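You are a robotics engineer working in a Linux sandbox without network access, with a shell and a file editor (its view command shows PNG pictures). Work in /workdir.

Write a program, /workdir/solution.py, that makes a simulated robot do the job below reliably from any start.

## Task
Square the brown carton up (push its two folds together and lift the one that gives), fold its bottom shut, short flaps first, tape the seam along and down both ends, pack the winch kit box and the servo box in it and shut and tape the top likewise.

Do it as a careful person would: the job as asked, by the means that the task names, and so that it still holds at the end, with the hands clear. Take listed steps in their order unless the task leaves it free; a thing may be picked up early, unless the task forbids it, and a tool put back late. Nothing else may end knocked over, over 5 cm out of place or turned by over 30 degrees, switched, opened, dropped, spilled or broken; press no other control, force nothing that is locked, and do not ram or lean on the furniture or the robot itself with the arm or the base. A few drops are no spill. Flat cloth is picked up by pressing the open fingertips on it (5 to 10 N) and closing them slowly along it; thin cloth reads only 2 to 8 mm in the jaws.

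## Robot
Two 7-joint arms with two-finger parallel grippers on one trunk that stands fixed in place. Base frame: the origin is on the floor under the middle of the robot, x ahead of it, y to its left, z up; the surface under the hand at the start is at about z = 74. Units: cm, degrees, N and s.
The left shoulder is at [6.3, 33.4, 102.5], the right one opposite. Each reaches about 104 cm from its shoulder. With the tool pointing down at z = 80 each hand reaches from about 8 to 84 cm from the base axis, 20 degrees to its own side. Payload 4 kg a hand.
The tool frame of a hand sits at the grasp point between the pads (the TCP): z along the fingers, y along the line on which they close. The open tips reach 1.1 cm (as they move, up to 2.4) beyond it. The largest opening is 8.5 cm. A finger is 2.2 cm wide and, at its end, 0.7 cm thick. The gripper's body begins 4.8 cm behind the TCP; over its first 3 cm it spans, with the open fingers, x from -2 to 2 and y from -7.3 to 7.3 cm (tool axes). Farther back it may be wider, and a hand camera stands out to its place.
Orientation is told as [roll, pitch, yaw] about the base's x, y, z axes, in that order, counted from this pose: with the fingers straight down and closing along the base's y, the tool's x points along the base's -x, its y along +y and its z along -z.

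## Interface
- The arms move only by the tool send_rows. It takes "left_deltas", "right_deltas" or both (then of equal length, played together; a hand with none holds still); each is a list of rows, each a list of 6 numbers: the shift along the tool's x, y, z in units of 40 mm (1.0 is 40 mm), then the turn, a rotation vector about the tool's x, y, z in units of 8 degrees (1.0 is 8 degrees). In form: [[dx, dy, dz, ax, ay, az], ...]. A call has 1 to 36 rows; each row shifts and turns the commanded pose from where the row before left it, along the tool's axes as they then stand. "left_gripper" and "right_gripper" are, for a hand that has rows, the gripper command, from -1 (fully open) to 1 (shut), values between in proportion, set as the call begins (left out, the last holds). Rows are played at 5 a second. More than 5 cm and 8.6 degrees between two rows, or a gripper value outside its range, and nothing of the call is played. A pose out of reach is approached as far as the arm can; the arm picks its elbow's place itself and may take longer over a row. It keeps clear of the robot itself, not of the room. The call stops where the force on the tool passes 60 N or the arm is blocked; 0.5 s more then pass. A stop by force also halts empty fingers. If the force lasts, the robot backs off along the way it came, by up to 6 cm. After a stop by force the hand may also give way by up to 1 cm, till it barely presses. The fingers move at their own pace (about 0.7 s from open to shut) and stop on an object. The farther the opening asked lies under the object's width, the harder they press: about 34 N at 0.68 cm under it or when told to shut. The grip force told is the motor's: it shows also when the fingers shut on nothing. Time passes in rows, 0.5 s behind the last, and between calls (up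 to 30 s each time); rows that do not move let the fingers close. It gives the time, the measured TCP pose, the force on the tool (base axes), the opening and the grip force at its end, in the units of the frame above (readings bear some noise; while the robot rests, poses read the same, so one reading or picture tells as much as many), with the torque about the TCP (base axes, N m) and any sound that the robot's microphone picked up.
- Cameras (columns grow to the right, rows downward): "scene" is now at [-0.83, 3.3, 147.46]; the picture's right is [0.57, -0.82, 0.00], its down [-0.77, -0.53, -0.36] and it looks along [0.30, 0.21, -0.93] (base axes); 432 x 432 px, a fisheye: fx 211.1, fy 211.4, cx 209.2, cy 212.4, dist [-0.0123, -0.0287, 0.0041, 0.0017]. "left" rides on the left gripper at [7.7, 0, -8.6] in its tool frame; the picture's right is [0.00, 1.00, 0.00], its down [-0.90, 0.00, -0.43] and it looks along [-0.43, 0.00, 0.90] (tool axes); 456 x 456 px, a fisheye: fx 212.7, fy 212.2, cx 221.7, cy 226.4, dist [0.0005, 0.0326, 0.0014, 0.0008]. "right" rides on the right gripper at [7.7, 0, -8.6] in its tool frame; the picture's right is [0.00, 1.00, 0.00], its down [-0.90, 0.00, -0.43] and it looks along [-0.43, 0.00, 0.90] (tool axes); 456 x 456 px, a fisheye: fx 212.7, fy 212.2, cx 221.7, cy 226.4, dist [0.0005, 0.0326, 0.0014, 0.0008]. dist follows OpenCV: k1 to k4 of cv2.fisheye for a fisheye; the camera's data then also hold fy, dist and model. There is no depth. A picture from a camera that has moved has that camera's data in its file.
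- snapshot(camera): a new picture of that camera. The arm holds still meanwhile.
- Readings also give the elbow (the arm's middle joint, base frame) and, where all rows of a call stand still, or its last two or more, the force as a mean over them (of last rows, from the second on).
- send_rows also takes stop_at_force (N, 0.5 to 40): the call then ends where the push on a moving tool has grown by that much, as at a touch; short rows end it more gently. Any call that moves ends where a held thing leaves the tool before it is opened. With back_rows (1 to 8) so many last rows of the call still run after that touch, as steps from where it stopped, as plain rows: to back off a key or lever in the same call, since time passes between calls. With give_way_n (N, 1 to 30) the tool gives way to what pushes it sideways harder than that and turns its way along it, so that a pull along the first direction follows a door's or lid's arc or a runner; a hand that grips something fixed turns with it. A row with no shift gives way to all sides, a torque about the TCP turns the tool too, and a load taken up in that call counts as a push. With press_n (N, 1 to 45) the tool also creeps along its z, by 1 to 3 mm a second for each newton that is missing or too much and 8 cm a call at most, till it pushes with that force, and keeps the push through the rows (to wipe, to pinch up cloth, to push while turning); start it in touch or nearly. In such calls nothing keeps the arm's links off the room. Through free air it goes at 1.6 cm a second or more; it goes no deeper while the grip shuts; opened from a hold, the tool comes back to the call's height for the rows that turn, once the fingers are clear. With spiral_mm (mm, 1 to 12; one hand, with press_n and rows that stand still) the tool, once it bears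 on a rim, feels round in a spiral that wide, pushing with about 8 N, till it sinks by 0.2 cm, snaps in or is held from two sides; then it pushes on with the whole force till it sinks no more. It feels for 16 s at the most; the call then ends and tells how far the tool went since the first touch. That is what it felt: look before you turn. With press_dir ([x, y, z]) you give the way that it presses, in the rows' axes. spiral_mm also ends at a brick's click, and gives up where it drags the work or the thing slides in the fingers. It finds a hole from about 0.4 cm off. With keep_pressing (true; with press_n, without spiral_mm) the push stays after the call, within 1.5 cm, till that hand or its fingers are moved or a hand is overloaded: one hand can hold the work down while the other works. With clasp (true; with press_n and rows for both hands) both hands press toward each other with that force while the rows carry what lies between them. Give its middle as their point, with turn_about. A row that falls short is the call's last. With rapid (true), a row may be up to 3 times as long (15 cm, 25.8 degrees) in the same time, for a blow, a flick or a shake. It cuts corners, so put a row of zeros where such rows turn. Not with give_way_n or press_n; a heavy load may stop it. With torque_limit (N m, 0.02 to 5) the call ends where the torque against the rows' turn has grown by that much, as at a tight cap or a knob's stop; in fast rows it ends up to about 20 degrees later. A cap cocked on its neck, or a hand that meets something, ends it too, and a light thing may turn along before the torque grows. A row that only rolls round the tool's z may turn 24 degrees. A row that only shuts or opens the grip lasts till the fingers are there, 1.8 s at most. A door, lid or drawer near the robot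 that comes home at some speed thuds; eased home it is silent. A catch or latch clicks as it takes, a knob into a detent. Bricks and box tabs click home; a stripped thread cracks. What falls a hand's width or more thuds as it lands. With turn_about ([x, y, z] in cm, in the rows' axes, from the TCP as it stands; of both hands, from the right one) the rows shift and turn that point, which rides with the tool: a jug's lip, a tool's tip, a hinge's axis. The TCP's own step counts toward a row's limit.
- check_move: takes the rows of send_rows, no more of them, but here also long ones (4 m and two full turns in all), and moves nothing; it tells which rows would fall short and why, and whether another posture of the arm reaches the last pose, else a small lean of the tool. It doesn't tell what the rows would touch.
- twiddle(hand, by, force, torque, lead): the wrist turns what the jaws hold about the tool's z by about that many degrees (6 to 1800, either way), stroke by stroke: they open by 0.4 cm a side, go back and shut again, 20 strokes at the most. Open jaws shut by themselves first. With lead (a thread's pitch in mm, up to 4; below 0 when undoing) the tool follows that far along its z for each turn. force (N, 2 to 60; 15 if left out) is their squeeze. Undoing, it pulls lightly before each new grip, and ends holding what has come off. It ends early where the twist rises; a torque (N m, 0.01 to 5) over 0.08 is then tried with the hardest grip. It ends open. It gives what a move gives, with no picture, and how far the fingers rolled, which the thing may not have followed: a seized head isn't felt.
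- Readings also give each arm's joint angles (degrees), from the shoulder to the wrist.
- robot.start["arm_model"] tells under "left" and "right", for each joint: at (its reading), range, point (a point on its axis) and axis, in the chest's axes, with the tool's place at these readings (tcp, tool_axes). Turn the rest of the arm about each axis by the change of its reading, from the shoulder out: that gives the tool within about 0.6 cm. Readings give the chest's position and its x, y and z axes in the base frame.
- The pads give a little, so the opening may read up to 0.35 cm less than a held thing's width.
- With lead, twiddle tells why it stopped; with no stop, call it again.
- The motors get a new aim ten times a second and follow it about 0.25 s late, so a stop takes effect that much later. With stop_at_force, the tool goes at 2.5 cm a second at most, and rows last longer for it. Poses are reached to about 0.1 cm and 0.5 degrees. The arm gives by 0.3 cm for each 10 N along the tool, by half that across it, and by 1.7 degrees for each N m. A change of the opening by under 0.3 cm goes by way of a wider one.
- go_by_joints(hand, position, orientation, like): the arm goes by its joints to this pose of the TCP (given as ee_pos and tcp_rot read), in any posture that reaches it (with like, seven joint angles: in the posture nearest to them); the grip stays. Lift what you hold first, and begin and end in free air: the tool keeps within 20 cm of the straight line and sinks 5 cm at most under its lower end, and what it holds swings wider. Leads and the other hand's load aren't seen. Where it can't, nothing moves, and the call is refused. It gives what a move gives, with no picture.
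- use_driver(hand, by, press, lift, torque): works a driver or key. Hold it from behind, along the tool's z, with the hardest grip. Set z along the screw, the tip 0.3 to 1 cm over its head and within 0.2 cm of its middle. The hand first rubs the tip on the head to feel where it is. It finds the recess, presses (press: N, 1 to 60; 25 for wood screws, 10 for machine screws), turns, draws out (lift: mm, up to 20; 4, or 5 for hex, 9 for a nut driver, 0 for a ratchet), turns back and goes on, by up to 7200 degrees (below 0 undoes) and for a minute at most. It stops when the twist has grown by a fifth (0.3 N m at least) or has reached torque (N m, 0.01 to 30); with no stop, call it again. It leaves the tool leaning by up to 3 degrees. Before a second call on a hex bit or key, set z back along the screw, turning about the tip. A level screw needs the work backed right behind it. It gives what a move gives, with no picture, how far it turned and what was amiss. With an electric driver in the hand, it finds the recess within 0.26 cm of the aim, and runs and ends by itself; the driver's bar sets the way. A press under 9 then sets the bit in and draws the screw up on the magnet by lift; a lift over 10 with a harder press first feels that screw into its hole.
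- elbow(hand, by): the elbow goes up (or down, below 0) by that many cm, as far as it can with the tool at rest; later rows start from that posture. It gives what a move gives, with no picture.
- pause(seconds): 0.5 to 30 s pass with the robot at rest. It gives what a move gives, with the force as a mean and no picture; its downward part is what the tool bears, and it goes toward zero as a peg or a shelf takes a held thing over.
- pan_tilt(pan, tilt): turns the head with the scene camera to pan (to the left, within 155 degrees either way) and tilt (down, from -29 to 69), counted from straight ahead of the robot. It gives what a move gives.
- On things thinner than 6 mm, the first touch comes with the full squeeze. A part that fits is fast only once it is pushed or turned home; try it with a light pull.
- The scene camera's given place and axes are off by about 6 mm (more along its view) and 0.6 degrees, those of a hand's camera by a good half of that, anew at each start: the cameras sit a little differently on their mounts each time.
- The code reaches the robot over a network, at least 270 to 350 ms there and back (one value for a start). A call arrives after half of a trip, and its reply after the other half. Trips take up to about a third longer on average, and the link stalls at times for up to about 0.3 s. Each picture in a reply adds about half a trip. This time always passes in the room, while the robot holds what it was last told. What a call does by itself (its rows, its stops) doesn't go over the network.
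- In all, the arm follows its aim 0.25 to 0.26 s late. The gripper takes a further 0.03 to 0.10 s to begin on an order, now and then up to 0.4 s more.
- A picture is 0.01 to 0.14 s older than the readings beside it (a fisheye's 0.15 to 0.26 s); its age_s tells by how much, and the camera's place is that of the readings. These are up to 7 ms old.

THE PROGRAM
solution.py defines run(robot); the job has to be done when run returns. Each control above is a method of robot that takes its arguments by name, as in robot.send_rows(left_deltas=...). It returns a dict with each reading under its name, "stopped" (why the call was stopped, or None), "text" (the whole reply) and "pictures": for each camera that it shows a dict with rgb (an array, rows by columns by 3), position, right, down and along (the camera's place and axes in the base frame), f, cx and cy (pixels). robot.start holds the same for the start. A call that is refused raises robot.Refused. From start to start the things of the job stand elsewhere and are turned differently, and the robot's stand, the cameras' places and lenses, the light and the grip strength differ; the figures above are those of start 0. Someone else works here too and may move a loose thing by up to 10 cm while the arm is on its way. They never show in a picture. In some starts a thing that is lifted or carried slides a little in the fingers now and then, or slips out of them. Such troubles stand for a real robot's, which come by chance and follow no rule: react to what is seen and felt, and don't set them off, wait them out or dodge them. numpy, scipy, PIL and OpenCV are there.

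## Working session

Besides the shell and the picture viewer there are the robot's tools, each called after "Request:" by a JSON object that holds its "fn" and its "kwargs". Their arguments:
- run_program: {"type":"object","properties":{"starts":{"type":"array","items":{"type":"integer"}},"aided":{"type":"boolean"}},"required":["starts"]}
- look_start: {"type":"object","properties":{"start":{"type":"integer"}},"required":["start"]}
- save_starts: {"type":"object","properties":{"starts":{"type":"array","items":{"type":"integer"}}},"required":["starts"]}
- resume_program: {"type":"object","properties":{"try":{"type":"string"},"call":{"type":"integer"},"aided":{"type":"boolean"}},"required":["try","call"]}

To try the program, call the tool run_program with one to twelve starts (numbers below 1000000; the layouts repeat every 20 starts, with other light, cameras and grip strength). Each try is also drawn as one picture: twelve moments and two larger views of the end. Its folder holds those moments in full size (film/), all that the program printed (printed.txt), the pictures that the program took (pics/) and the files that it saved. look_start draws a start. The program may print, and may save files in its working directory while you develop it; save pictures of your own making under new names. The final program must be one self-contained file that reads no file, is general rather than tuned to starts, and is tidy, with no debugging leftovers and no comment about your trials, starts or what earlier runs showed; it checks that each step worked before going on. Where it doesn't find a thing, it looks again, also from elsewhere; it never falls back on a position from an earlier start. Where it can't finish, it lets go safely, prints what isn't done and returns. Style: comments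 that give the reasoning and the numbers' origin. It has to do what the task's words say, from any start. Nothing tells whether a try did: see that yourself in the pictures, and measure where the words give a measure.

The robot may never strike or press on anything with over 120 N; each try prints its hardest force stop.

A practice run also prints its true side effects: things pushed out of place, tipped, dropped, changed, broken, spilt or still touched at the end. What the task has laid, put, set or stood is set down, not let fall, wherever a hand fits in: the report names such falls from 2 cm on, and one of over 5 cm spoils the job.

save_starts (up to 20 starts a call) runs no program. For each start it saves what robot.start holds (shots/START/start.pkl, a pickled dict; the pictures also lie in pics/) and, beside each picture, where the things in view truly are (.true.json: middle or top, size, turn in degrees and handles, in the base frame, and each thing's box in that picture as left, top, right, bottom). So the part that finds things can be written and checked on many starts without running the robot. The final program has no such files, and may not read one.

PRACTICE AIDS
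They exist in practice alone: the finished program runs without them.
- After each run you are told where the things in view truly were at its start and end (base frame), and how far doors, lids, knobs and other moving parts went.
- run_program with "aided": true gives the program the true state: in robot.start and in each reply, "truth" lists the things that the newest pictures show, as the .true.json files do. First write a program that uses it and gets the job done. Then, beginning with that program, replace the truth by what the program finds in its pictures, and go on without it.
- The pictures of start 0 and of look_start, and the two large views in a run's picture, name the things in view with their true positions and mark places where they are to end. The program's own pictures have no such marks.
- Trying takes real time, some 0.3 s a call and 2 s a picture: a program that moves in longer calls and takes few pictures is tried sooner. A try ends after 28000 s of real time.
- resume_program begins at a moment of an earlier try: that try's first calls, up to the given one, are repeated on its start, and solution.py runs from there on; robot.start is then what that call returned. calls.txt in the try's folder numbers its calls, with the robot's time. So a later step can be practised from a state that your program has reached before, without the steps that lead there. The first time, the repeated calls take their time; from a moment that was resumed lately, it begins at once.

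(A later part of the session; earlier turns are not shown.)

```bash
cd /workdir && sed -n 431,860p src/p6*.py; cat src/x_job.py
```

```text
        self.still_there()
        self.forms = {key: standing_carton(self.on_flaps, *flaps) for key, flaps in rests.items()}
        hands.move(ready, step=2)
        angles = np.linspace(0, angle, int(angle / 4.6))
        jammed = hands.move({hand: poses(hand, angles) for hand in BOTH}, stop_at_force=14)
        reached = min(angles[nearest(poses(hand, angles), hands.pose(hand))] for hand in BOTH)
        # Back the way they came, as far as the flaps spring up.
        back = np.linspace(reached, max(reached - 70, 0), 10)
        hands.move({hand: poses(hand, back) for hand in BOTH})
        self.withdraw({hand: 3 * Z + 3 * outward(carton, hand, walls) for hand in BOTH})
        self.watch()
        self.find_carton()
        if jammed and reached < angle - 12 or not self.form:
            raise Trouble(f"the {walls} flaps did not go down")
        self.expect(*rests[self.form])

    def fold_short(self):
        """They spring back by 64 degrees; from 160 they rest flat, under the long flaps' way."""
        self.fold("short", 5.5, (20, 3), 171, {a: (a, 0) for a in (0, 95)})

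    def fold_long(self):
        """They stop on the short flaps and spring back to 50 degrees."""
        self.fold("long", 5.0, (30, 30), 96, {a: (95, a) for a in (0, 45)})

    def spread_flaps(self):
        """Bends the long flaps outward: hand and camera are a little wider than the carton."""
        hands, carton = self.hands, self.carton

        def tip(hand, out, up):
            way = outward(carton, hand, "long")
            return putting(carton.point(up=rim_height(False) + up) + out * way, leaning(-way, 25), TIP)

        hands.reach({hand: [tip(hand, 8, 17), tip(hand, 4, 5), tip(hand, 8.7, 5)]
                     for hand in (RIGHT, LEFT)}, dict.fromkeys(BOTH, SHUT))
        self.still_there()
        hands.move({hand: tip(hand, 4, 9) for hand in BOTH})
        # Pushed out by 27 degrees, they rest at about 8 and give 1 cm a side.
        hands.move({hand: [tip(hand, 4, 5), tip(hand, 8.7, 5), tip(hand, 5, 5), tip(hand, 5, 9)]
                    for hand in BOTH}, step=0.6)
        self.withdraw(dict.fromkeys(BOTH, 2 * Z))
        self.watch()
        self.expect(0, -6)
        self.find_carton()

    # ---- packing

    def pack(self, box, on):
        """Sets a box crosswise in the middle, where the short flaps can swing down past it."""
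        hands = self.hands
        # The hand spans 5.5 cm behind the fingers and 8.4 toward the camera: centre that span.
        ahead = 1.45

        def inside(way):
            place = self.carton._replace(yaw=self.carton.yaw + 90).turned_near(way)
            pose = shifted(self.box_grasp(box, place, ahead), (CARD + on) * Z)
            return [Pose(at_height(pose.p, TABLE + 26), pose.R), pose]

        def carry(place):
            """Up and beside the carton. The camera then turns to the side that it is nearer to."""
            grasp = self.box_grasp(box, place, ahead)
            return ([shifted(grasp, 7 * Z), Pose(self.bench.point(along=27, up=26), grasp.R)]
                    + inside(math.copysign(90, wrap(place.yaw))))

        def packed():
            """Whether a patch of the box's colour, a quarter of its top, shows in the carton."""
            sight = self.eyes.look()
            self.find_carton(sight=sight)
            return sight.colour_inside(box.shape.colour, self.carton) > box.length * box.width / 8

        if not (self.tries and packed()):
            place = self.pick(box, ahead, carry)
            hands.move({LEFT: carry(place)[:2]}, step=2)
            self.find_carton(sight=self.eyes.look("scene", RIGHT))
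            over, down = carry(place)[2:]
            hands.move({LEFT: over}, step=2, turn=6)
            self.set_down(LEFT, down, box.width + 1.2)
            hands.move({LEFT: over}, step=1.5)
            self.withdraw({LEFT: 0 * Z})
            self.watch()
            if not packed():
                raise Trouble(f"the {box.shape.name} is not seen in the carton")

    # ---- the tape gun

    def seam(self):
        return Seam(self.carton, rim_height(self.on_flaps) + 0.3)

    def gun_path(self, poses, step, turn):
        return through(self.hands.aim[RIGHT], *map(holding, poses),
                       step=step, turn=turn, pivot=HELD_ROLLER)

    def steer(self, poses, step=3.0, turn=6.0, **options):
        """Moves the gun through these poses of its own."""
        return self.hands.play({RIGHT: self.gun_path(poses, step, turn)}, **options)

    def over_seam(self):
        """Where the gun waits: 3 cm higher than the tips of the half-open flaps."""
        return self.seam().pose(10, 9, 84)

    def take_gun(self):
        hands, seam = self.hands, self.seam()
        for _ in range(4):
            seen = self.gun
            poses = raising(seen, self.bench) + [self.over_seam(), seam.pose(13, -5, 84),
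                                                 seam.pose(-11, 1, 78), seam.pose(-12, -3, 44),
                                                 seam.pose(-13, -5, 55)]
            # Less aslant than at the grasp, the hand's camera sees the whole gun.
            above = Pose(seen.point(*GRASP) + 16 * Z, gun_axes(seen.yaw, -15) @ GRIP)
            hands.reach({RIGHT: [above] + list(map(holding, poses))}, {RIGHT: 5.5})
            if self.find_gun(self.eyes.look("scene", RIGHT)).distance(seen) < 2.5:
                break
        seen = self.gun
        flat, *rolled, hanging = raising(seen, self.bench)
        hands.move({RIGHT: Pose(seen.point(*GRASP) + 7 * Z, gun_axes(seen.yaw, -15) @ GRIP)})
        if self.find_gun(self.eyes.look("scene", RIGHT)).distance(seen) > 1.5:
            raise Trouble("the tape gun has been moved")
        hands.move({RIGHT: shifted(holding(flat), 5 * Z)})
        if hands.move({RIGHT: holding(flat)}, step=0.5, stop_at_force=5):
            raise Trouble("a finger met the tape gun")
        self.grip(RIGHT, (HANDLE - 0.4, HANDLE + 0.4), "tape gun")
        self.gun_home = self.gun_home or seen
        self.put_back = self.put_gun_back
        seated = self.eyes.view(RIGHT)
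        self.steer(rolled, 2, 4)
        self.steer([shifted(rolled[-1], 6 * Z), hanging])
        return seated

    def lift_gun(self):
        """Off the carton and up; tape that is not cut tears on the way."""
        seam, gun = self.seam(), held_gun(self.hands.pose(RIGHT))
        s, up = seam.where(gun)
        if abs((gun.p - seam.middle) @ seam.across) > 5 or up > 8:
            return
        self.hands.at_rest(RIGHT)
        slope = max(math.degrees(math.asin(-gun.R[2, 0])), 44)
        if up < 0 and abs(s) > LENGTH / 2 - 2:
            s += math.copysign(2.5, s)
            self.steer([seam.pose(s, up, slope), seam.pose(s, 2, slope)], 1.5, 4)
        self.steer([seam.pose(np.clip(s, -12, 15), 9, 80)], 1.5, 4)

    def put_gun_back(self):
        hands = self.hands
        flat, *rolled, hanging = raising(self.gun_home, self.bench)
        here = held_gun(hands.pose(RIGHT))
        if np.linalg.norm((here.p - self.carton.point())[:2]) < 22:
            top = self.over_seam().p[2]
            self.steer([Pose(at_height(pose.p, top), pose.R) for pose in (here, hanging)])
        self.steer([shifted(rolled[-1], 8 * Z), shifted(rolled[-1], 4 * Z)])
        self.steer(rolled[-1:], 0.5, stop_at_force=4)
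        self.steer(rolled[::-1] + [flat], 2, 4)
        hands.loaded.discard(RIGHT)
        self.gun = self.gun_home
        hands.jaws({RIGHT: 5.5})
        self.withdraw({RIGHT: 5 * Z}, 22)

    # ---- a dropped tape gun

    def find_fallen_gun(self):
        sight = self.overview()
        spot = sight.patch(fallen_gun(True))
        for aside in (-9, 9):
            self.hands.reach({RIGHT: [from_above(spot.point(-4, aside, 32), -X)]})
            sight.views.append(self.eyes.view(RIGHT))
        return sight.gun_at_rest()

    def come_down(self, plans, gap):
        """Lowers the right hand to the start of the plan that suits its arm best; gives the rest."""
        hands = self.hands
        above, first, *rest = max(([shifted(plan[0], 14 * Z)] + plan for plan in plans),
                                  key=lambda poses: hands.lasting(RIGHT, poses)[0])
        hands.reach({RIGHT: [above, first, *rest]}, {RIGHT: gap})
        hands.move({RIGHT: shifted(first, 6 * Z)})
        if hands.move({RIGHT: first}, step=0.5, stop_at_force=5):
            raise Trouble("a finger met the tape gun")
        return rest

    def take_home(self, path, gap):
        """Carries the gun along the path and sets it down at its end."""
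        def finish():
            hands.move({RIGHT: path[nearest(path[:-1], hands.pose(RIGHT)):-1]}, step=2.5, turn=6)
            self.set_down(RIGHT, path[-1], gap)
            self.withdraw({RIGHT: -9 * path[-1].R[:, 2]}, 22)

        hands, self.put_back = self.hands, finish
        hands.loaded.add(RIGHT)
        finish()

    def swing_gun_home(self, gun):
        """A flat gun, held lightly by its tail, swings between the pads. So it can be stood on
        its head, carried hanging and laid down with its plate below."""
        hands, home, yaw = self.hands, self.gun_home, heading_of(gun.R[:, 0])
        turn = wrap(home.yaw - yaw + (180 if gun.R[2, 2] < 0 else 0))
        tail = gun.p + gun.R @ TAIL
        # A leaning hand's lower fingertip has to stay clear of the table.
        tail[2] = max(tail[2], TABLE + 2.7 + 2.5 * np.hypot(*from_above(tail, X).R[:2, 2]))
        up, down = tail_arc(tail, yaw), tail_arc(home.point(*TAIL) + 0.5 * Z, home.yaw)[::-1]
        up, down = up + [up[-1] + 6 * Z], [down[0] + 6 * Z] + down[:-3] + down[-1:]

        def plan(sign):
            # Leaning at first, the pads' friction tips the head to the side where it is to lie.
            return ([from_above(point, sign * heading(yaw)) for point in up]
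                    + [Pose(point, frame(home.along * sin(lean) - Z * cos(lean), sign * heading(yaw + turn)))
                       for point, lean in zip(down, np.linspace(40, -10, len(down)))])

        path = self.come_down(map(plan, (1, -1)), 5.5)
        # This gives some 14 N, which carries its 4.4 N but cannot keep it from swinging.
        hands.jaws({RIGHT: HANDLE - 0.45})
        if not HANDLE - 0.25 < hands.gap(RIGHT) < HANDLE + 1.3:
            raise Trouble("the tape gun is not in the fingers")
        self.take_home(path, 5.5)

    def carry_gun_home(self, gun):
        """A gun on edge balances across its roll. It is turned well away from the carton and set
        down leaning by 45 degrees, twice what it takes to settle on its plate."""
        home, yaw, grip = self.gun_home, heading_of(gun.R[:, 0]), ROLL_RADIUS + 2.5
        start, turn = gun.p + gun.R @ ROLL + 2.5 * Z, wrap(home.yaw - yaw)
        plate_side = math.copysign(1, gun.R[2, 1]) * home.across
        tilt = rot(np.cross(Z, plate_side), 45)
        end = home.point(*ROLL[:2]) - ROLL_RADIUS * plate_side + tilt @ (grip * Z - 2.5 * plate_side)
        spot = vec(end[0], min(end[1], self.bench.y - 32), TABLE + grip + 10)

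        def plan(turn):
            # The camera is over the handle, for the roller stands higher than the roll.
            axes = [frame(-Z, -heading(yaw + by)) for by in np.linspace(0, turn, 5)]
            return [Pose(start, axes[0]), Pose(start + 10 * Z, axes[0]), *(Pose(spot, R) for R in axes),
                    Pose(end + 8 * Z, tilt @ axes[-1]), Pose(end, tilt @ axes[-1])]

        path = self.come_down(map(plan, (turn, turn - math.copysign(360, turn))), OPEN)
        self.grip(RIGHT, (4.4, 7), "tape gun")
        self.take_home(path, OPEN)

    def fetch_gun(self):
        """Sees to it that the gun lies on its plate, about where it was first found."""
        for _ in range(4):
            gun = self.find_fallen_gun()
            self.gun = Place(*gun.p[:2], heading_of(gun.R[:, 0]))
            if abs(gun.R[2, 2]) < 0.7:
                self.carry_gun_home(gun)
            elif (gun.R[2, 2] < 0.95 or self.gun.distance(self.gun_home) > 12
                  or abs(wrap(self.gun.yaw - self.gun_home.yaw)) > 35):
                self.swing_gun_home(gun)
            else:
                return
        raise Trouble("the tape gun does not lie in its place")

    # ---- taping

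    def hold_poses(self, seam):
        """Open left fingertips on the flaps, the hand leaning out of the gun's way: first a finger
        on each flap, near the seam's end; then both on the left flap, by its hinge."""
        def hold(point, inward, lean, gap):
            pose = putting(point, leaning(inward, lean), vec(1.1, 0, tip_length(gap)))
            return Pose(pose.p, pose.R @ rot(Z, 180))

        return (hold(seam.middle - 6.5 * seam.along, unit(seam.along - seam.across), 20, 8),
                hold(seam.middle + 5.8 * seam.across, -seam.across, 35, 7))

    def roller(self, seam):
        return seam.where(held_gun(self.hands.pose(RIGHT)))

    def bear(self, seam, push, force, give):
        """Brings the roller to bear on a face that gives by so much; tells where it touched.

        The push builds up by only 1 mm a second for each newton missing, and rolling off too
        early would tear the tape.
        """
        hands = self.hands
        if not hands.shift({RIGHT: 3.5 * push}, step=0.25, stop_at_force=2.5):
            raise Trouble("the roller did not meet the carton")
        touch = self.roller(seam)
        hands.press(RIGHT, [shifted(hands.aim[RIGHT], give * push)] * 14, push, force)
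        return touch

    def roll(self, seam, s, up, slope, push, force, step=0.4):
        """Rolls to s or up, whichever is given, pressing the roller on along push.

        Tells whether the tape was heard to rip off its roll, which it does every 2.3 cm.
        """
        hands, now, before = self.hands, self.roller(seam), self.hands.count("rip")
        goal = seam.pose(now[0] if s is None else s, now[1] if up is None else up, slope)
        hands.press(RIGHT, self.gun_path([goal], step, 3), push, force)
        if (held_gun(hands.pose(RIGHT)).p - goal.p) @ push > 2.5 or hands.gap(RIGHT) > HANDLE + 0.8:
            raise Trouble("the roller has left its way")
        return hands.count("rip") > before

    def lay_strip(self, seated):
        """One strip: up the far wall, along the seam toward the robot and down the near wall.

        Tape sticks where the roller presses with about 5 N, and bridges 2 cm without. Pushed
        across its length, the gun pries the fingers open (at 5 cm times the grip force), so it
        points at each face as nearly as the room round the carton allows.
        """
        hands, seam = self.hands, self.seam()
        along, across, radius = seam.along, seam.across, ROLLER_RADIUS
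        astride, aside = self.hold_poses(seam)
        leaving = [shifted(aside, 3 * Z), shifted(aside, 12 * Z + 10 * across)]
        self.steer([self.over_seam(), seam.pose(15, 9, 86)])
        hands.reach({LEFT: [shifted(astride, 12 * Z + 18 * across), shifted(astride, 12 * Z), astride,
                            aside, *leaving, self.watch_pose(LEFT)]}, {LEFT: 8})
        self.still_there("scene", LEFT)
        hands.move({LEFT: [shifted(astride, 12 * Z), shifted(astride, 6 * Z)]})
        hands.move({LEFT: astride}, step=0.4, stop_at_force=14)
        hands.press(LEFT, [hands.aim[LEFT]] * 4, -Z, 14, keep_pressing=True)
        if swapped_share(seated, self.eyes.view(RIGHT)) > 0.25:
            raise Trouble("the tape gun has slid in the fingers")

        self.steer([seam.pose(14.5, -1, 86), seam.pose(13.6, -LEG, 86)], 2)
        far = self.bear(seam, -along, 7, 0.6)[0] - radius
        if abs(far - LENGTH / 2) > 1.5:
            raise Trouble("the far wall is not where it was seen")
        near = far - LENGTH - CARD + 0.1
        # A tear at either very end of the strip does no harm.
        self.roll(seam, None, 0.8 - LEG, 86, -along, 7)
        hands.heard.clear()
        stuck = [self.roll(seam, None, -0.5, 86, -along, 7)]
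        hands.shift({RIGHT: 2.8 * Z}, step=0.5)
        hands.at_rest(RIGHT)
        # It lands well inside the edge, or the push would squeeze it back off.
        self.steer([seam.pose(far - 1.3, 2.3, 82)], 0.5)
        self.bear(seam, -Z, 8, 0)
        self.roll(seam, far - 6.8, None, 82, -Z, 8, 0.6)

        # These 7 cm of tape hold the flaps, so the left hand can leave the seam.
        hands.jaws({LEFT: OPEN})
        hands.shift({LEFT: 5 * Z}, step=1.5)
        hands.move({LEFT: [shifted(hands.aim[LEFT], 12 * across + 3 * Z),
                           shifted(aside, 5 * Z + 5 * across), shifted(aside, Z)]}, {LEFT: 7}, step=3)
        hands.press(LEFT, [hands.aim[LEFT]] * 7, -Z, 14, keep_pressing=True)
        hands.press(RIGHT, [hands.aim[RIGHT]] * 6, -Z, 8)
        # In three stretches, for a call tells of four sounds at most.
        stuck += [self.roll(seam, s, None, slope, -Z, 8, 0.6)
                  for s, slope in np.linspace((far - 6.8, 82), (near + 0.5, 78), 4)[1:]]

        # In a hop round the edge, past the lip that the long flaps' ends make there.
        top = self.roller(seam)[1] - radius
        hands.shift({RIGHT: 0.9 * Z}, step=0.5)
        hands.at_rest(RIGHT)
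        for slope in (24, 29, 34, 39, 44):
            hop = [seam.pose(near - 1, top + 1.6, 50), seam.pose(near - 1.9, top + 0.3, slope),
                   seam.pose(near - 1.9, top - 1.4, slope)]
            if hands.reaches(RIGHT, self.gun_path(hop + [shifted(hop[-1], -4 * Z)], 2, 6)):
                break
        self.steer(hop, 1.5, 5)
        self.bear(seam, along, 7, 0.3)
        stuck.append(self.roll(seam, None, top + 0.8 - LEG, slope, along, 7))
        torn = hands.count("snap")
        self.roll(seam, None, top - LEG, slope, along, 7)

        # At a slope of about 50 degrees the blade meets the wall and cuts.
        hands.heard.clear()
        for slope in (44, *range(49, 66, 4)):
            self.roll(seam, None, None, slope, along, 5, 1.0)
            if hands.count("snap"):
                self.taped = all(stuck) and not torn
                break
        self.lift_gun()
        hands.move({LEFT: leaving}, step=1.5)
        self.watch(LEFT)

    def tape(self):
        goal = self.seam_place()
        self.forms = {a: standing_carton(self.on_flaps, 95, a) for a in (45, 90)}
        if not self.tries:
            self.taped = False
        elif self.gun_home and (self.on_flaps or not self.taped):
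            self.fetch_gun()
            self.watch()
        if not self.taped:
            if self.carton.distance(goal) > 3 or abs(self.carton.yaw - goal.yaw) > 8:
                height = rim_height(self.on_flaps) - 2.5
                self.carry("long", (height, height), goal, 0, LEVEL_CLASP)
            seated = self.take_gun()
            self.find_carton(sight=self.eyes.look("scene", LEFT))
            self.lay_strip(seated)
            self.put_gun_back()
            self.watch()
            self.find_carton()
        self.taped = self.taped and self.form == 90
        if not self.taped:
            raise Trouble("the strip of tape is not whole")
        self.expect(95, 90)

    # ---- the whole

    def steps(self):
        def shut(end):
            return [(f"fold the {end}'s short flaps", self.fold_short),
                    ("turn the seam toward the robot", lambda: self.swivel(self.seam_place())),
                    (f"fold the {end}'s long flaps", self.fold_long),
                    (f"tape the {end}", self.tape)]

        return ([("find the things", self.survey), ("square the carton up", self.square_up),
                 ("stand the carton up", self.stand_up)]
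                + shut("bottom")
                + [("turn the carton over", self.turn_over), ("spread the flaps", self.spread_flaps),
                   ("pack the winch kit box", lambda: self.pack(WINCH, 0.0)),
                   ("pack the servo box", lambda: self.pack(SERVO, WINCH.height)),
                   ("turn the short flaps toward the hands",
                    lambda: self.swivel(self.bench._replace(yaw=-90)))]
                + shut("top"))

    def let_go(self):
        """Brings both hands clear from wherever a step broke off; a load is put down first."""
        hands = self.hands
        if RIGHT in hands.loaded:
            self.lift_gun()
        for hand in sorted(set(BOTH) - hands.loaded):
            if hands.gap(hand) > 0.15 and hands.reading[hand + "_grip_force"] > 5:
                hands.jaws({hand: min(hands.gap(hand) + 2, OPEN)})
            self.withdraw({hand: -4 * hands.pose(hand).R[:, 2]})
        if hands.loaded:
            self.put_back()
        if self.bench:
            self.watch()

    def attempt(self, step):
        """Does a step; after a mishap it clears the hands, looks afresh and begins again."""
        for self.tries in range(TRIES):
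            try:
                if self.tries and self.bench:
                    self.let_go()
                    self.find_carton()
                step()
                return True
            except Trouble as trouble:
                print(f"Trouble: {trouble}.")
        return False
STATE = None
FIRST, LAST = 0, 99
def print(*a, **k):
    import builtins
    if 'file' in k: builtins.print(*a, **k)
    else: log('PRINT', *a)
def run(robot):
    r = Spy(robot)
    job = Job.__new__(Job)
    if STATE:
        st = pickle.loads(base64.b64decode(STATE)); r.n = st['n']
        job.hands = Hands(r); job.eyes = Eyes.__new__(Eyes); job.eyes.hands = job.hands
        job.__dict__.update(st['job']); job.eyes.error, job.eyes.table = st['eyes']; job.hands.loaded = st['loaded']
    else: job.__init__(r)
    def spy_find(forms, guess, least, sight):
        t0 = _time.process_time(); fits = []
        for m in ('fit', 'search'):
            def wrapit(f, m=m):
                def g(*a):
                    x = f(*a); fits.append(f'{m[0]}{x.share:.2f}'); return x
                return g
            setattr(sight, m, wrapit(getattr(Sight, m).__get__(sight)))
        name = next(iter(forms.values())).name
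        try: form, p = Job.find(job, forms, guess, least, sight)
        except Trouble: log(f'  SEE#{r.n} {name} NOT FOUND', *fits, ' TRUE', truth_line(r.seen)); raise
        log(f'  SEE#{r.n} {name} [{form}] {p.x:.2f},{p.y:.2f},{p.yaw:.1f}', *fits, f't{_time.process_time()-t0:.1f}  TRUE', truth_line(r.seen))
        return form, p
    job.find = spy_find
    for i, (name, step) in enumerate(job.steps()):
        if not FIRST <= i <= LAST: continue
        r.tag = f's{i:02d}'
        pickle.dump(dict(n=r.n, job={k: v for k, v in job.__dict__.items() if k not in ('hands', 'eyes', 'find') and not callable(v)}, eyes=(job.eyes.error, job.eyes.table), loaded=job.hands.loaded), open(f'state{i:02d}.pkl', 'wb'))
        log(f'== {i} {name} call {r.n} t={r.last.get("time_s", 0):.0f}')
        try: ok = job.attempt(step)
        except Exception as e: ok = False; log(traceback.format_exc())
        if not ok:
            log('FAILED', name)
            for c in Eyes.CAMERAS: job.hands.picture(c)
            log(truth_line(r.truth)); return
    log(f'== END t={r.last.get("time_s", 0):.0f}', truth_line(r.truth))
    if LAST >= 15:
        r.tag = 'end'; H = job.hands; c = job.carton
        for sgn in (1, -1):
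            try:
                w = c.along * sgn
                H.reach({LEFT: [Pose(c.point(sgn * 13, 2, 24), frame(-Z * cos(15) - w * sin(15), w + 0.6 * c.across))]}, {LEFT: OPEN})
                H.picture(LEFT)
            except Trouble as e: log('inspect', e)
        job.watch()
```

```bash
cd /workdir && ls runs/070_start50* | tr '\n' ' ' | cut -c1-3000; echo; cat zoomv.py; cat lg.py; ./lg.py 070_start50 15-15 -v | cut -c1-220 | sed -n 1,80p
```

```text
calls.txt film film.png log.txt pics printed.txt solution.py state00.pkl state01.pkl state02.pkl state03.pkl state04.pkl state05.pkl state06.pkl state07.pkl state08.pkl state09.pkl state10.pkl state11.pkl state12.pkl state13.pkl state14.pkl state15.pkl v005_s00_scene.pkl v006_s00_left.pkl v007_s00_right.pkl v010_s01_scene.pkl v011_s01_left.pkl v012_s01_right.pkl v018_s01_scene.pkl v019_s01_left.pkl v020_s01_right.pkl v023_s01_scene.pkl v024_s01_left.pkl v025_s01_right.pkl v044_s01_scene.pkl v045_s01_left.pkl v046_s01_right.pkl v050_s02_scene.pkl v051_s02_left.pkl v052_s02_right.pkl v061_s02_scene.pkl v062_s02_left.pkl v063_s02_right.pkl v065_s03_scene.pkl v066_s03_left.pkl v067_s03_right.pkl v074_s03_scene.pkl v075_s03_left.pkl v076_s03_right.pkl v078_s04_scene.pkl v079_s04_left.pkl v080_s04_right.pkl v088_s04_scene.pkl v089_s04_left.pkl v090_s04_right.pkl v092_s05_scene.pkl v093_s05_left.pkl v094_s05_right.pkl v100_s05_scene.pkl v101_s05_left.pkl v102_s05_right.pkl v104_s06_scene.pkl v105_s06_right.pkl v107_s06_scene.pkl v108_s06_right.pkl v112_s06_right.pkl v115_s06_scene.pkl v116_s06_left.pkl v120_s06_scene.pkl v121_s06_left.pkl v125_s06_right.pkl v166_s06_scene.pkl v167_s06_left.pkl v168_s06_right.pkl v171_s07_scene.pkl v172_s07_left.pkl v173_s07_right.pkl v182_s07_scene.pkl v183_s07_left.pkl v184_s07_right.pkl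 v186_s08_scene.pkl v187_s08_left.pkl v188_s08_right.pkl v193_s08_scene.pkl v194_s08_left.pkl v195_s08_right.pkl v198_s09_scene.pkl v199_s09_left.pkl v202_s09_scene.pkl v203_s09_left.pkl v206_s09_scene.pkl v207_s09_right.pkl v216_s09_scene.pkl v217_s09_left.pkl v218_s09_right.pkl v220_s10_scene.pkl v221_s10_left.pkl v224_s10_scene.pkl v225_s10_left.pkl v228_s10_scene.pkl v229_s10_right.pkl v238_s10_scene.pkl v239_s10_left.pkl v240_s10_right.pkl v242_s11_scene.pkl v243_s11_left.pkl v244_s11_right.pkl v252_s11_scene.pkl v253_s11_left.pkl v254_s11_right.pkl v257_s12_scene.pkl v258_s12_left.pkl v259_s12_right.pkl v267_s12_scene.pkl v268_s12_left.pkl v269_s12_right.pkl v271_s13_scene.pkl v272_s13_left.pkl v273_s13_right.pkl v281_s13_scene.pkl v282_s13_left.pkl v283_s13_right.pkl v285_s14_scene.pkl v286_s14_left.pkl v287_s14_right.pkl v293_s14_scene.pkl v294_s14_left.pkl v295_s14_right.pkl v297_s15_scene.pkl v298_s15_right.pkl v300_s15_scene.pkl v301_s15_right.pkl v305_s15_right.pkl v308_s15_scene.pkl v309_s15_left.pkl v313_s15_scene.pkl v314_s15_left.pkl v318_s15_right.pkl v360_s15_scene.pkl v361_s15_left.pkl v362_s15_right.pkl v367_s15_scene.pkl v368_s15_left.pkl v369_s15_right.pkl v371_s15_scene.pkl v372_s15_left.pkl v373_s15_right.pkl v375_s15_right.pkl v378_s15_right.pkl v383_s15_scene.pkl v384_s15_right.pkl v386_s15_scene.pkl v387_s15_right.pkl v391_s15_right.pkl v394_s15_scene.pkl v395_s15_left.pkl v399_s15_scene.pkl v400_s15_left.pkl v404_s15_right.pkl v447_s15_scene.pkl v448_s15_left.pkl v449_s15_right.pkl v451_end_left.pkl v454_end_left.pkl 

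#!/usr/bin/env python3
"""zoomv.py out half_deg px cols x,y,z files...: pinhole redraw of saved views around a point (or 'c' = carton from truth)"""
import sys,pickle,numpy as np,cv2,math
from PIL import Image
out,size,px,cols,pt=sys.argv[1],float(sys.argv[2]),int(sys.argv[3]),int(sys.argv[4]),sys.argv[5]; ims=[]
for f in sys.argv[6:]:
    d=pickle.load(open(f,'rb')); p=d['pic']
    pos=np.array(p['position'],float); ax=np.array([p[k] for k in('right','down','along')],float)
    c=np.array(list(map(float,pt.split(','))))
    z=c-pos; dist=np.linalg.norm(z); z/=dist
    up=np.array([0,0,1.]) if abs(z[2])<.97 else np.array([1.,0,0])
    x=np.cross(z,up); x/=np.linalg.norm(x); y=np.cross(z,x)
    s=(np.arange(px)-px/2)/(px/2)*min(size/dist,1.3)
    u,v=np.meshgrid(s,s); rays=u[...,None]*x+v[...,None]*y+z
    l=rays@ax.T; off=np.hypot(l[...,0],l[...,1])+1e-9; a=np.arctan2(off,l[...,2]); a=a*np.polyval(np.r_[p['dist'][::-1],1.],a**2)
    pix=np.array([p['cx'],p['cy']])+np.array([p['f'],p['fy']])*l[...,:2]*(a/off)[...,None]
    im=cv2.remap(p['rgb'],pix.astype(np.float32),None,cv2.INTER_CUBIC)
    cv2.putText(im,f.replace('runs/','').replace('start','').replace('.pkl',''),(2,11),0,.4,(255,255,0),1); ims.append(im)
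while len(ims)%cols: ims.append(ims[0]*0)
Image.fromarray(np.vstack([np.hstack(ims[i:i+cols]) for i in range(0,len(ims),cols)])).save(out)
#!/usr/bin/env python3
"""lg.py run[_start] [steps a-b] [-v]: log digest"""
import sys,glob,re
a=[x for x in sys.argv[1:] if x!='-v']; v='-v' in sys.argv
lo,hi=(map(int,(a[1].split('-')*2)[:2]) if len(a)>1 else (0,99))
for d in sorted(glob.glob(f'/workdir/runs/{a[0]}*')):
    if '_start' in a[0] and not d.endswith(a[0]): continue
    print('#####',d[14:]); st=0
    for l in open(d+'/log.txt'):
        l=l.rstrip(); m=re.match(r'== (\d+)',l)
        if m: st=int(m[1])
        if not(lo<=st<=hi) and not l.startswith('FAILED'): continue
        if l.startswith('  #'):
            if not v: continue
            l=re.sub(r'!! stopped: stopped in row (\d+) of (\d+)[^|]*?(grew|changed)[^|]*',r'!T\1/\2',l).replace('stop_at_force','saf').replace('press_n','pr')
        if 'SEE' in l:
            k=l.split()[1][:3]; head,t=l.split('TRUE'); parts=t.split('|')
            l=head+(parts[0] if k=='car' else '')+''.join(p for p in parts[1:] if p.strip().startswith({'car':'bro','tap':'red'}.get(k,k)))
        print(l[:250])
##### 070_start50
== 15 tape the top call 295 t=667
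  #296 674s send12  R[38.6,-44.4,93.4] F[-0.1,0.2,0.9] g5.58 q[-30,25,-18,101,10,71,4]
  #297 look backT=44 backW=92 frontT=44 leftT=93 leftW=88 rightT=93 rightW=88 | bro [39.0, -21.7, 79.2] y-175 t90
  SEE#298 tape gun [0] 43.63,-43.31,-3.5 f0.79 t0.1   red [43.6, -43.3, 76.9] y-4 t0 
  #299 676s send3  R[38.6,-44.8,84.5] F[1.6,0.9,0.9] g5.58 q[-29,33,-17,107,14,57,0]
  #300 look backT=44 backW=92 frontB=90 frontT=44 leftT=93 leftW=88 rightT=93 rightW=88 | bro [39.0, -21.7, 79.2] y-175 t90
  SEE#301 tape gun [0] 43.48,-43.38,-3.7 f0.80 t0.1   red [43.6, -43.3, 76.9] y-4 t0 
  #302 679s send2  R[38.6,-44.7,82.6] F[0.5,1.3,-0.6] g5.58 q[-24,44,-15,96,15,72,-1]
  #303 682s send11 saf=5 R[38.4,-44.7,77.5] F[0.0,0.8,-0.5] g5.58 q[-23,50,-14,96,16,66,-2]
  #304 683s send1  R[38.4,-44.7,77.5] F[-0.9,-0.2,2.3] g2.19 q[-23,50,-14,96,16,66,-2]
  #306 690s send29  R[43.8,-38.7,85.5] F[-0.2,0.1,-4.8] g2.19 q[-64,76,-35,86,-25,84,23]
  #307 694s send12  R[44.8,-39.0,116.0] F[-0.3,-0.5,-3.9] g2.19 q[-74,56,-47,98,-56,96,-3]
  #308 look backT=44 backW=92 frontT=44 leftT=93 leftW=88 rightT=93 rightW=88 | bro [39.0, -21.7, 79.2] y-175 t90
  SEE#309 carton [90] 37.92,-14.63,6.1 f0.86 f0.90 t0.3   backT=44 backW=92 frontT=44 leftT=93 leftW=88 rightT=93 rightW=88  bro [39.0, -21.7, 79.2] y-175 t90 
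  #310 700s send19  R[54.9,-13.6,113.2] F[0.2,0.0,-4.1] g2.19 q[-32,70,-46,87,-68,90,-39]
  #311 707s go_b0  L[30.0,2.2,98.3] F[-0.2,-0.4,0.0] g0.01 q[74,3,19,120,8,38,-22]
  #312 708s send1  L[30.0,2.2,98.3] F[0.2,0.3,-0.6] g7.98 q[75,3,19,120,8,38,-23]
  #313 look backT=44 backW=92 frontT=44 leftT=93 leftW=88 rightT=93 rightW=88 | bro [39.0, -21.7, 79.2] y-175 t90
  SEE#314 carton [90] 38.37,-14.37,5.1 f0.83 f0.86 t0.2   backT=44 backW=92 frontT=44 leftB=90 leftT=93 rightT=93 rightW=88  bro [39.0, -21.7, 79.2] y-175 t90 
  #315 712s send7  L[31.8,-15.7,92.3] F[0.1,-0.9,1.2] g8.05 q[80,29,19,98,0,37,-26]
  #316 716s send16 saf=14 L[32.0,-16.0,87.1] F[-2.0,-0.2,9.7] g8.11 q[78,33,17,101,-2,28,-25]
  #317 718s send4 pr=14 keep_pressing=True L[31.9,-16.0,86.6] F[-0.8,-1.9,10.5] g8.15 q[78,34,16,102,-2,27,-25]
  SWAP 0.02
  #319 721s send9  R[53.5,-13.5,99.2] F[0.1,-0.2,-4.8] g2.19 q[-31,85,-41,83,-60,92,-29]
  #320 723s send14 saf=2.5 R[52.3,-13.7,99.2] F[1.6,0.0,-4.3] g2.19 q[-32,85,-40,85,-59,92,-27] !! stopped in row 7 (right hand): the force on the tool changed by as much as was asked; the commanded pose now lies on the 
  #321 727s send14 pr=7 R[51.5,-13.8,99.3] F[5.1,0.2,-4.7] g2.19 q[-32,84,-40,86,-59,92,-25] !! heard: rip
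  #322 728s send4 pr=7 R[51.9,-13.8,99.8] F[6.9,0.6,-5.8] g2.23 q[-32,84,-41,86,-60,92,-27]
  #323 731s send10 pr=7 R[52.0,-13.7,103.6] F[5.8,-0.2,-3.3] g2.23 q[-33,80,-42,89,-62,90,-29] !! heard: rip, rip
  #324 733s send6  R[51.9,-13.7,106.3] F[-0.5,-0.7,-4.0] g2.19 q[-34,76,-43,92,-65,90,-32] !! heard: rip
  #325 736s send7  R[48.7,-14.0,106.4] F[-0.4,0.6,-4.4] g2.19 q[-35,76,-43,96,-61,90,-24]
  #326 738s send14 saf=2.5 R[48.6,-14.1,105.3] F[0.1,-0.1,-4.5] g2.19 q[-35,77,-43,95,-61,90,-24] !! stopped in row 6 (right hand): the force on the tool changed by as much as was asked; the commanded pose now lies on th
  #327 741s send14 pr=8 R[48.6,-14.0,105.0] F[0.0,-0.3,6.0] g2.19 q[-35,77,-43,95,-60,90,-23]
  #328 744s send10 pr=8 R[43.3,-14.7,105.0] F[1.4,0.4,3.4] g2.19 q[-38,76,-42,105,-58,88,-16] !! heard: rip, rip
  #329 750s send1  L[32.1,-15.9,85.7] F[1.6,-0.9,9.7] g8.64 q[78,35,16,102,-2,26,-25]
  #330 752s send4  L[32.0,-15.8,86.5] F[0.9,0.3,1.3] g8.48 q[78,34,16,102,-1,27,-25] !! stopped in row 3 (left hand): the held thing left the tool; the commanded pose is now the measured one
  #331 753s send4  L[32.0,-15.9,90.8] F[0.5,0.6,-0.3] g8.48 q[78,30,17,99,0,34,-25]
  #332 757s send15  L[37.4,-8.8,87.6] F[0.5,-0.9,0.1] g7.0 q[11,36,-40,116,-5,8,49]
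  #333 759s send7 pr=14 keep_pressing=True L[37.4,-8.8,86.3] F[-1.9,2.9,14.4] g7.1 q[11,38,-40,116,-5,6,50]
  #334 761s send6 pr=8 R[43.3,-14.6,105.0] F[-0.1,-0.6,4.7] g2.19 q[-38,76,-41,105,-59,88,-16]
  #335 764s send10 pr=8 R[37.6,-15.2,105.0] F[0.7,-1.4,5.6] g2.19 q[-42,75,-40,115,-55,86,-8] !! heard: rip, rip
  #336 767s send10 pr=8 R[32.1,-15.8,105.0] F[-0.5,0.6,3.2] g2.19 q[-45,75,-38,124,-52,83,-1] !! heard: rip, rip
  #337 770s send10 pr=8 R[26.6,-16.4,105.0] F[-0.5,-0.1,2.9] g2.19 q[-48,76,-35,132,-48,79,6]
  #338 771s send2  R[26.6,-16.5,105.6] F[-0.5,-0.1,-3.9] g2.19 q[-48,74,-35,132,-48,79,5]
  #339 check right hand would fall short: row 12, 15 (row 12: the arm would meet the robot's body; short by 1.2 cm and 3.0 degrees; no clear posture reaches the last pose from here; it does with the tool turned by
  #340 check every row is in reach
  #341 776s send16  R[10.0,-18.3,95.1] F[0.1,0.7,-4.2] g2.19 q[-56,84,-32,139,-13,59,40]
  #342 777s send14 saf=2.5 R[10.4,-18.2,95.2] F[-0.2,0.9,-4.4] g2.19 q[-56,84,-33,138,-14,59,40] !! stopped in row 3 (right hand): the force on the tool changed by as much as was asked; the commanded pose now lies on the
  #343 781s send14 pr=7 R[10.7,-18.2,95.4] F[-6.4,-2.0,-2.2] g2.19 q[-55,84,-34,138,-14,60,40]
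  #344 784s send8 pr=7 R[10.8,-18.1,92.6] F[-7.3,0.1,-0.7] g2.19 q[-55,88,-31,135,-12,59,41]
  #345 785s send3 pr=7 R[10.7,-18.2,91.7] F[-6.1,-0.1,-2.5] g2.19 q[-55,89,-30,134,-11,59,41]
  #346 787s send6 pr=5 R[14.1,-17.7,95.0] F[-2.5,-1.5,-3.2] g2.19 q[-53,86,-30,134,-20,64,33]
  #347 788s send3 pr=5 R[15.4,-17.7,96.1] F[-0.5,-0.7,-3.8] g2.19 q[-52,87,-30,133,-23,67,31]
  #348 790s send2 pr=5 R[17.0,-17.5,96.8] F[-1.8,0.7,-2.9] g2.19 q[-51,86,-30,132,-27,69,27] !! heard: snap
  #349 792s send7  R[14.4,-17.1,104.2] F[0.4,0.3,-4.1] g2.19 q[-54,77,-34,143,-32,66,29]
  #350 795s send12  R[26.3,-16.1,113.3] F[-0.8,-0.2,-5.1] g2.19 q[-51,62,-41,138,-57,84,2]
  #351 798s send12  L[36.1,1.2,98.0] F[-0.5,-0.6,0.6] g7.0 q[-23,22,-64,118,-12,28,59]
  #352 804s send24  L[41.0,10.0,108.0] F[0.0,0.0,0.2] g7.0 q[-18,10,-26,104,-39,66,-82]
  #353 809s send20  R[45.0,-38.6,109.6] F[1.1,0.3,-4.0] g2.19 q[-70,61,-40,98,-53,96,6]
  #354 812s send9  R[43.9,-38.5,89.4] F[0.9,-0.3,-3.5] g2.19 q[-63,71,-33,88,-29,87,23]
  #355 814s send8 saf=4 R[43.9,-38.6,85.4] F[0.4,0.0,-3.8] g2.19 q[-62,75,-31,86,-28,86,26]
  #356 821s send29  R[38.6,-44.4,77.5] F[-0.5,-0.8,-3.0] g2.19 q[-21,50,-10,96,13,65,0]
  #357 822s send1  R[38.6,-44.4,77.5] F[0.5,0.2,0.3] g5.54 q[-21,50,-10,96,13,65,0]
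  #358 825s send7  R[38.8,-44.5,95.9] F[0.2,-0.4,0.3] g5.54 q[-22,33,-11,87,9,91,4]
  #359 828s send12  L[41.0,10.0,108.0] F[1.1,0.5,0.5] g7.0 q[-18,10,-26,104,-39,66,-82] R[41.0,-38.2,108.0] F[-0.3,0.7,0.1] g5.54 q[-33,19,4,91,-32,96,-50]
  #360 look backT=90 backW=92 frontT=90 leftB=90 leftT=93 rightT=93 rightW=88 | bro [38.8, -21.5, 79.2] y-176 t90
  SEE#362 carton [90] 38.07,-13.97,4.6 f0.70 f0.88 t0.2   backT=90 backW=92 frontT=90 leftT=93 leftW=88 rightT=93 rightW=88  bro [38.8, -21.5, 79.2] y-176 t90 
PRINT Trouble: the strip of tape is not whole.
  #363 831s send3  L[41.0,12.6,111.1] F[0.1,0.0,-0.3] g7.0 q[-21,8,-24,100,-38,74,-82]
  #364 833s send3  R[41.0,-40.7,111.1] F[0.5,-0.2,0.2] g5.54 q[-35,20,4,84,-32,103,-50]
  #365 834s pan_
  #366 836s send3  L[34.0,10.0,108.0] F[0.6,-0.3,0.2] g7.0 q[-20,0,-26,115,-44,68,-77] R[34.0,-37.9,108.0] F[-0.3,-0.4,-0.7] g5.54 q[-37,11,6,101,-30,96,-43]
  #367 look backT=90 backW=92 frontT=90 leftT=93 leftW=88 rightT=93 rightW=88 | bro [38.8, -21.5, 79.2] y-176 t90
  SEE#369 carton [90] 38.00,-14.00,5.1 f0.69 f0.88 t0.4   backT=90 backW=92 frontT=90 leftT=93 rightT=93 rightW=88  bro [38.8, -21.5, 79.2] y-176 t90 
  #370 840s send5  L[50.0,15.9,106.1] F[0.2,-0.2,0.3] g7.0 q[-3,22,-25,80,-2,76,-109] R[49.9,-38.0,105.9] F[0.3,-0.3,-0.1] g5.54 q[-14,20,1,80,-12,83,-73]
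  #371 look backT=90 backW=92 frontT=90 leftT=93 rightT=93 rightW=88 | bro [38.8, -21.5, 79.2] y-176 t90
  #374 846s send13  R[43.1,-51.5,106.0] F[-0.9,0.4,-0.6] g5.54 q[-10,14,22,88,-5,78,-148]
  #376 863s go_b0  R[43.0,-33.5,106.0] F[0.2,0.4,0.0] g5.54 q[-56,32,-88,93,32,87,146]
  #377 864s send1  R[43.0,-33.5,106.0] F[0.2,-0.2,0.6] g5.54 q[-56,32,-88,93,32,87,146]
  #379 889s go_b0  R[34.0,-38.0,108.0] F[0.0,-0.2,0.2] g5.54 q[-74,15,-40,100,-23,91,-53]
```

```bash
cd /workdir && d=runs/070_start50; ./zoomv.py tmp/a.png 16 400 3 38,-14,84 $d/v360_s15_scene.pkl $d/v361_s15_left.pkl $d/v362_s15_right.pkl $d/v367_s15_scene.pkl $d/v368_s15_left.pkl $d/v369_s15_right.pkl $d/v447_s15_scene.pkl $d/v448_s15_left.pkl $d/v449_s15_right.pkl
```

```text
(no output)
```

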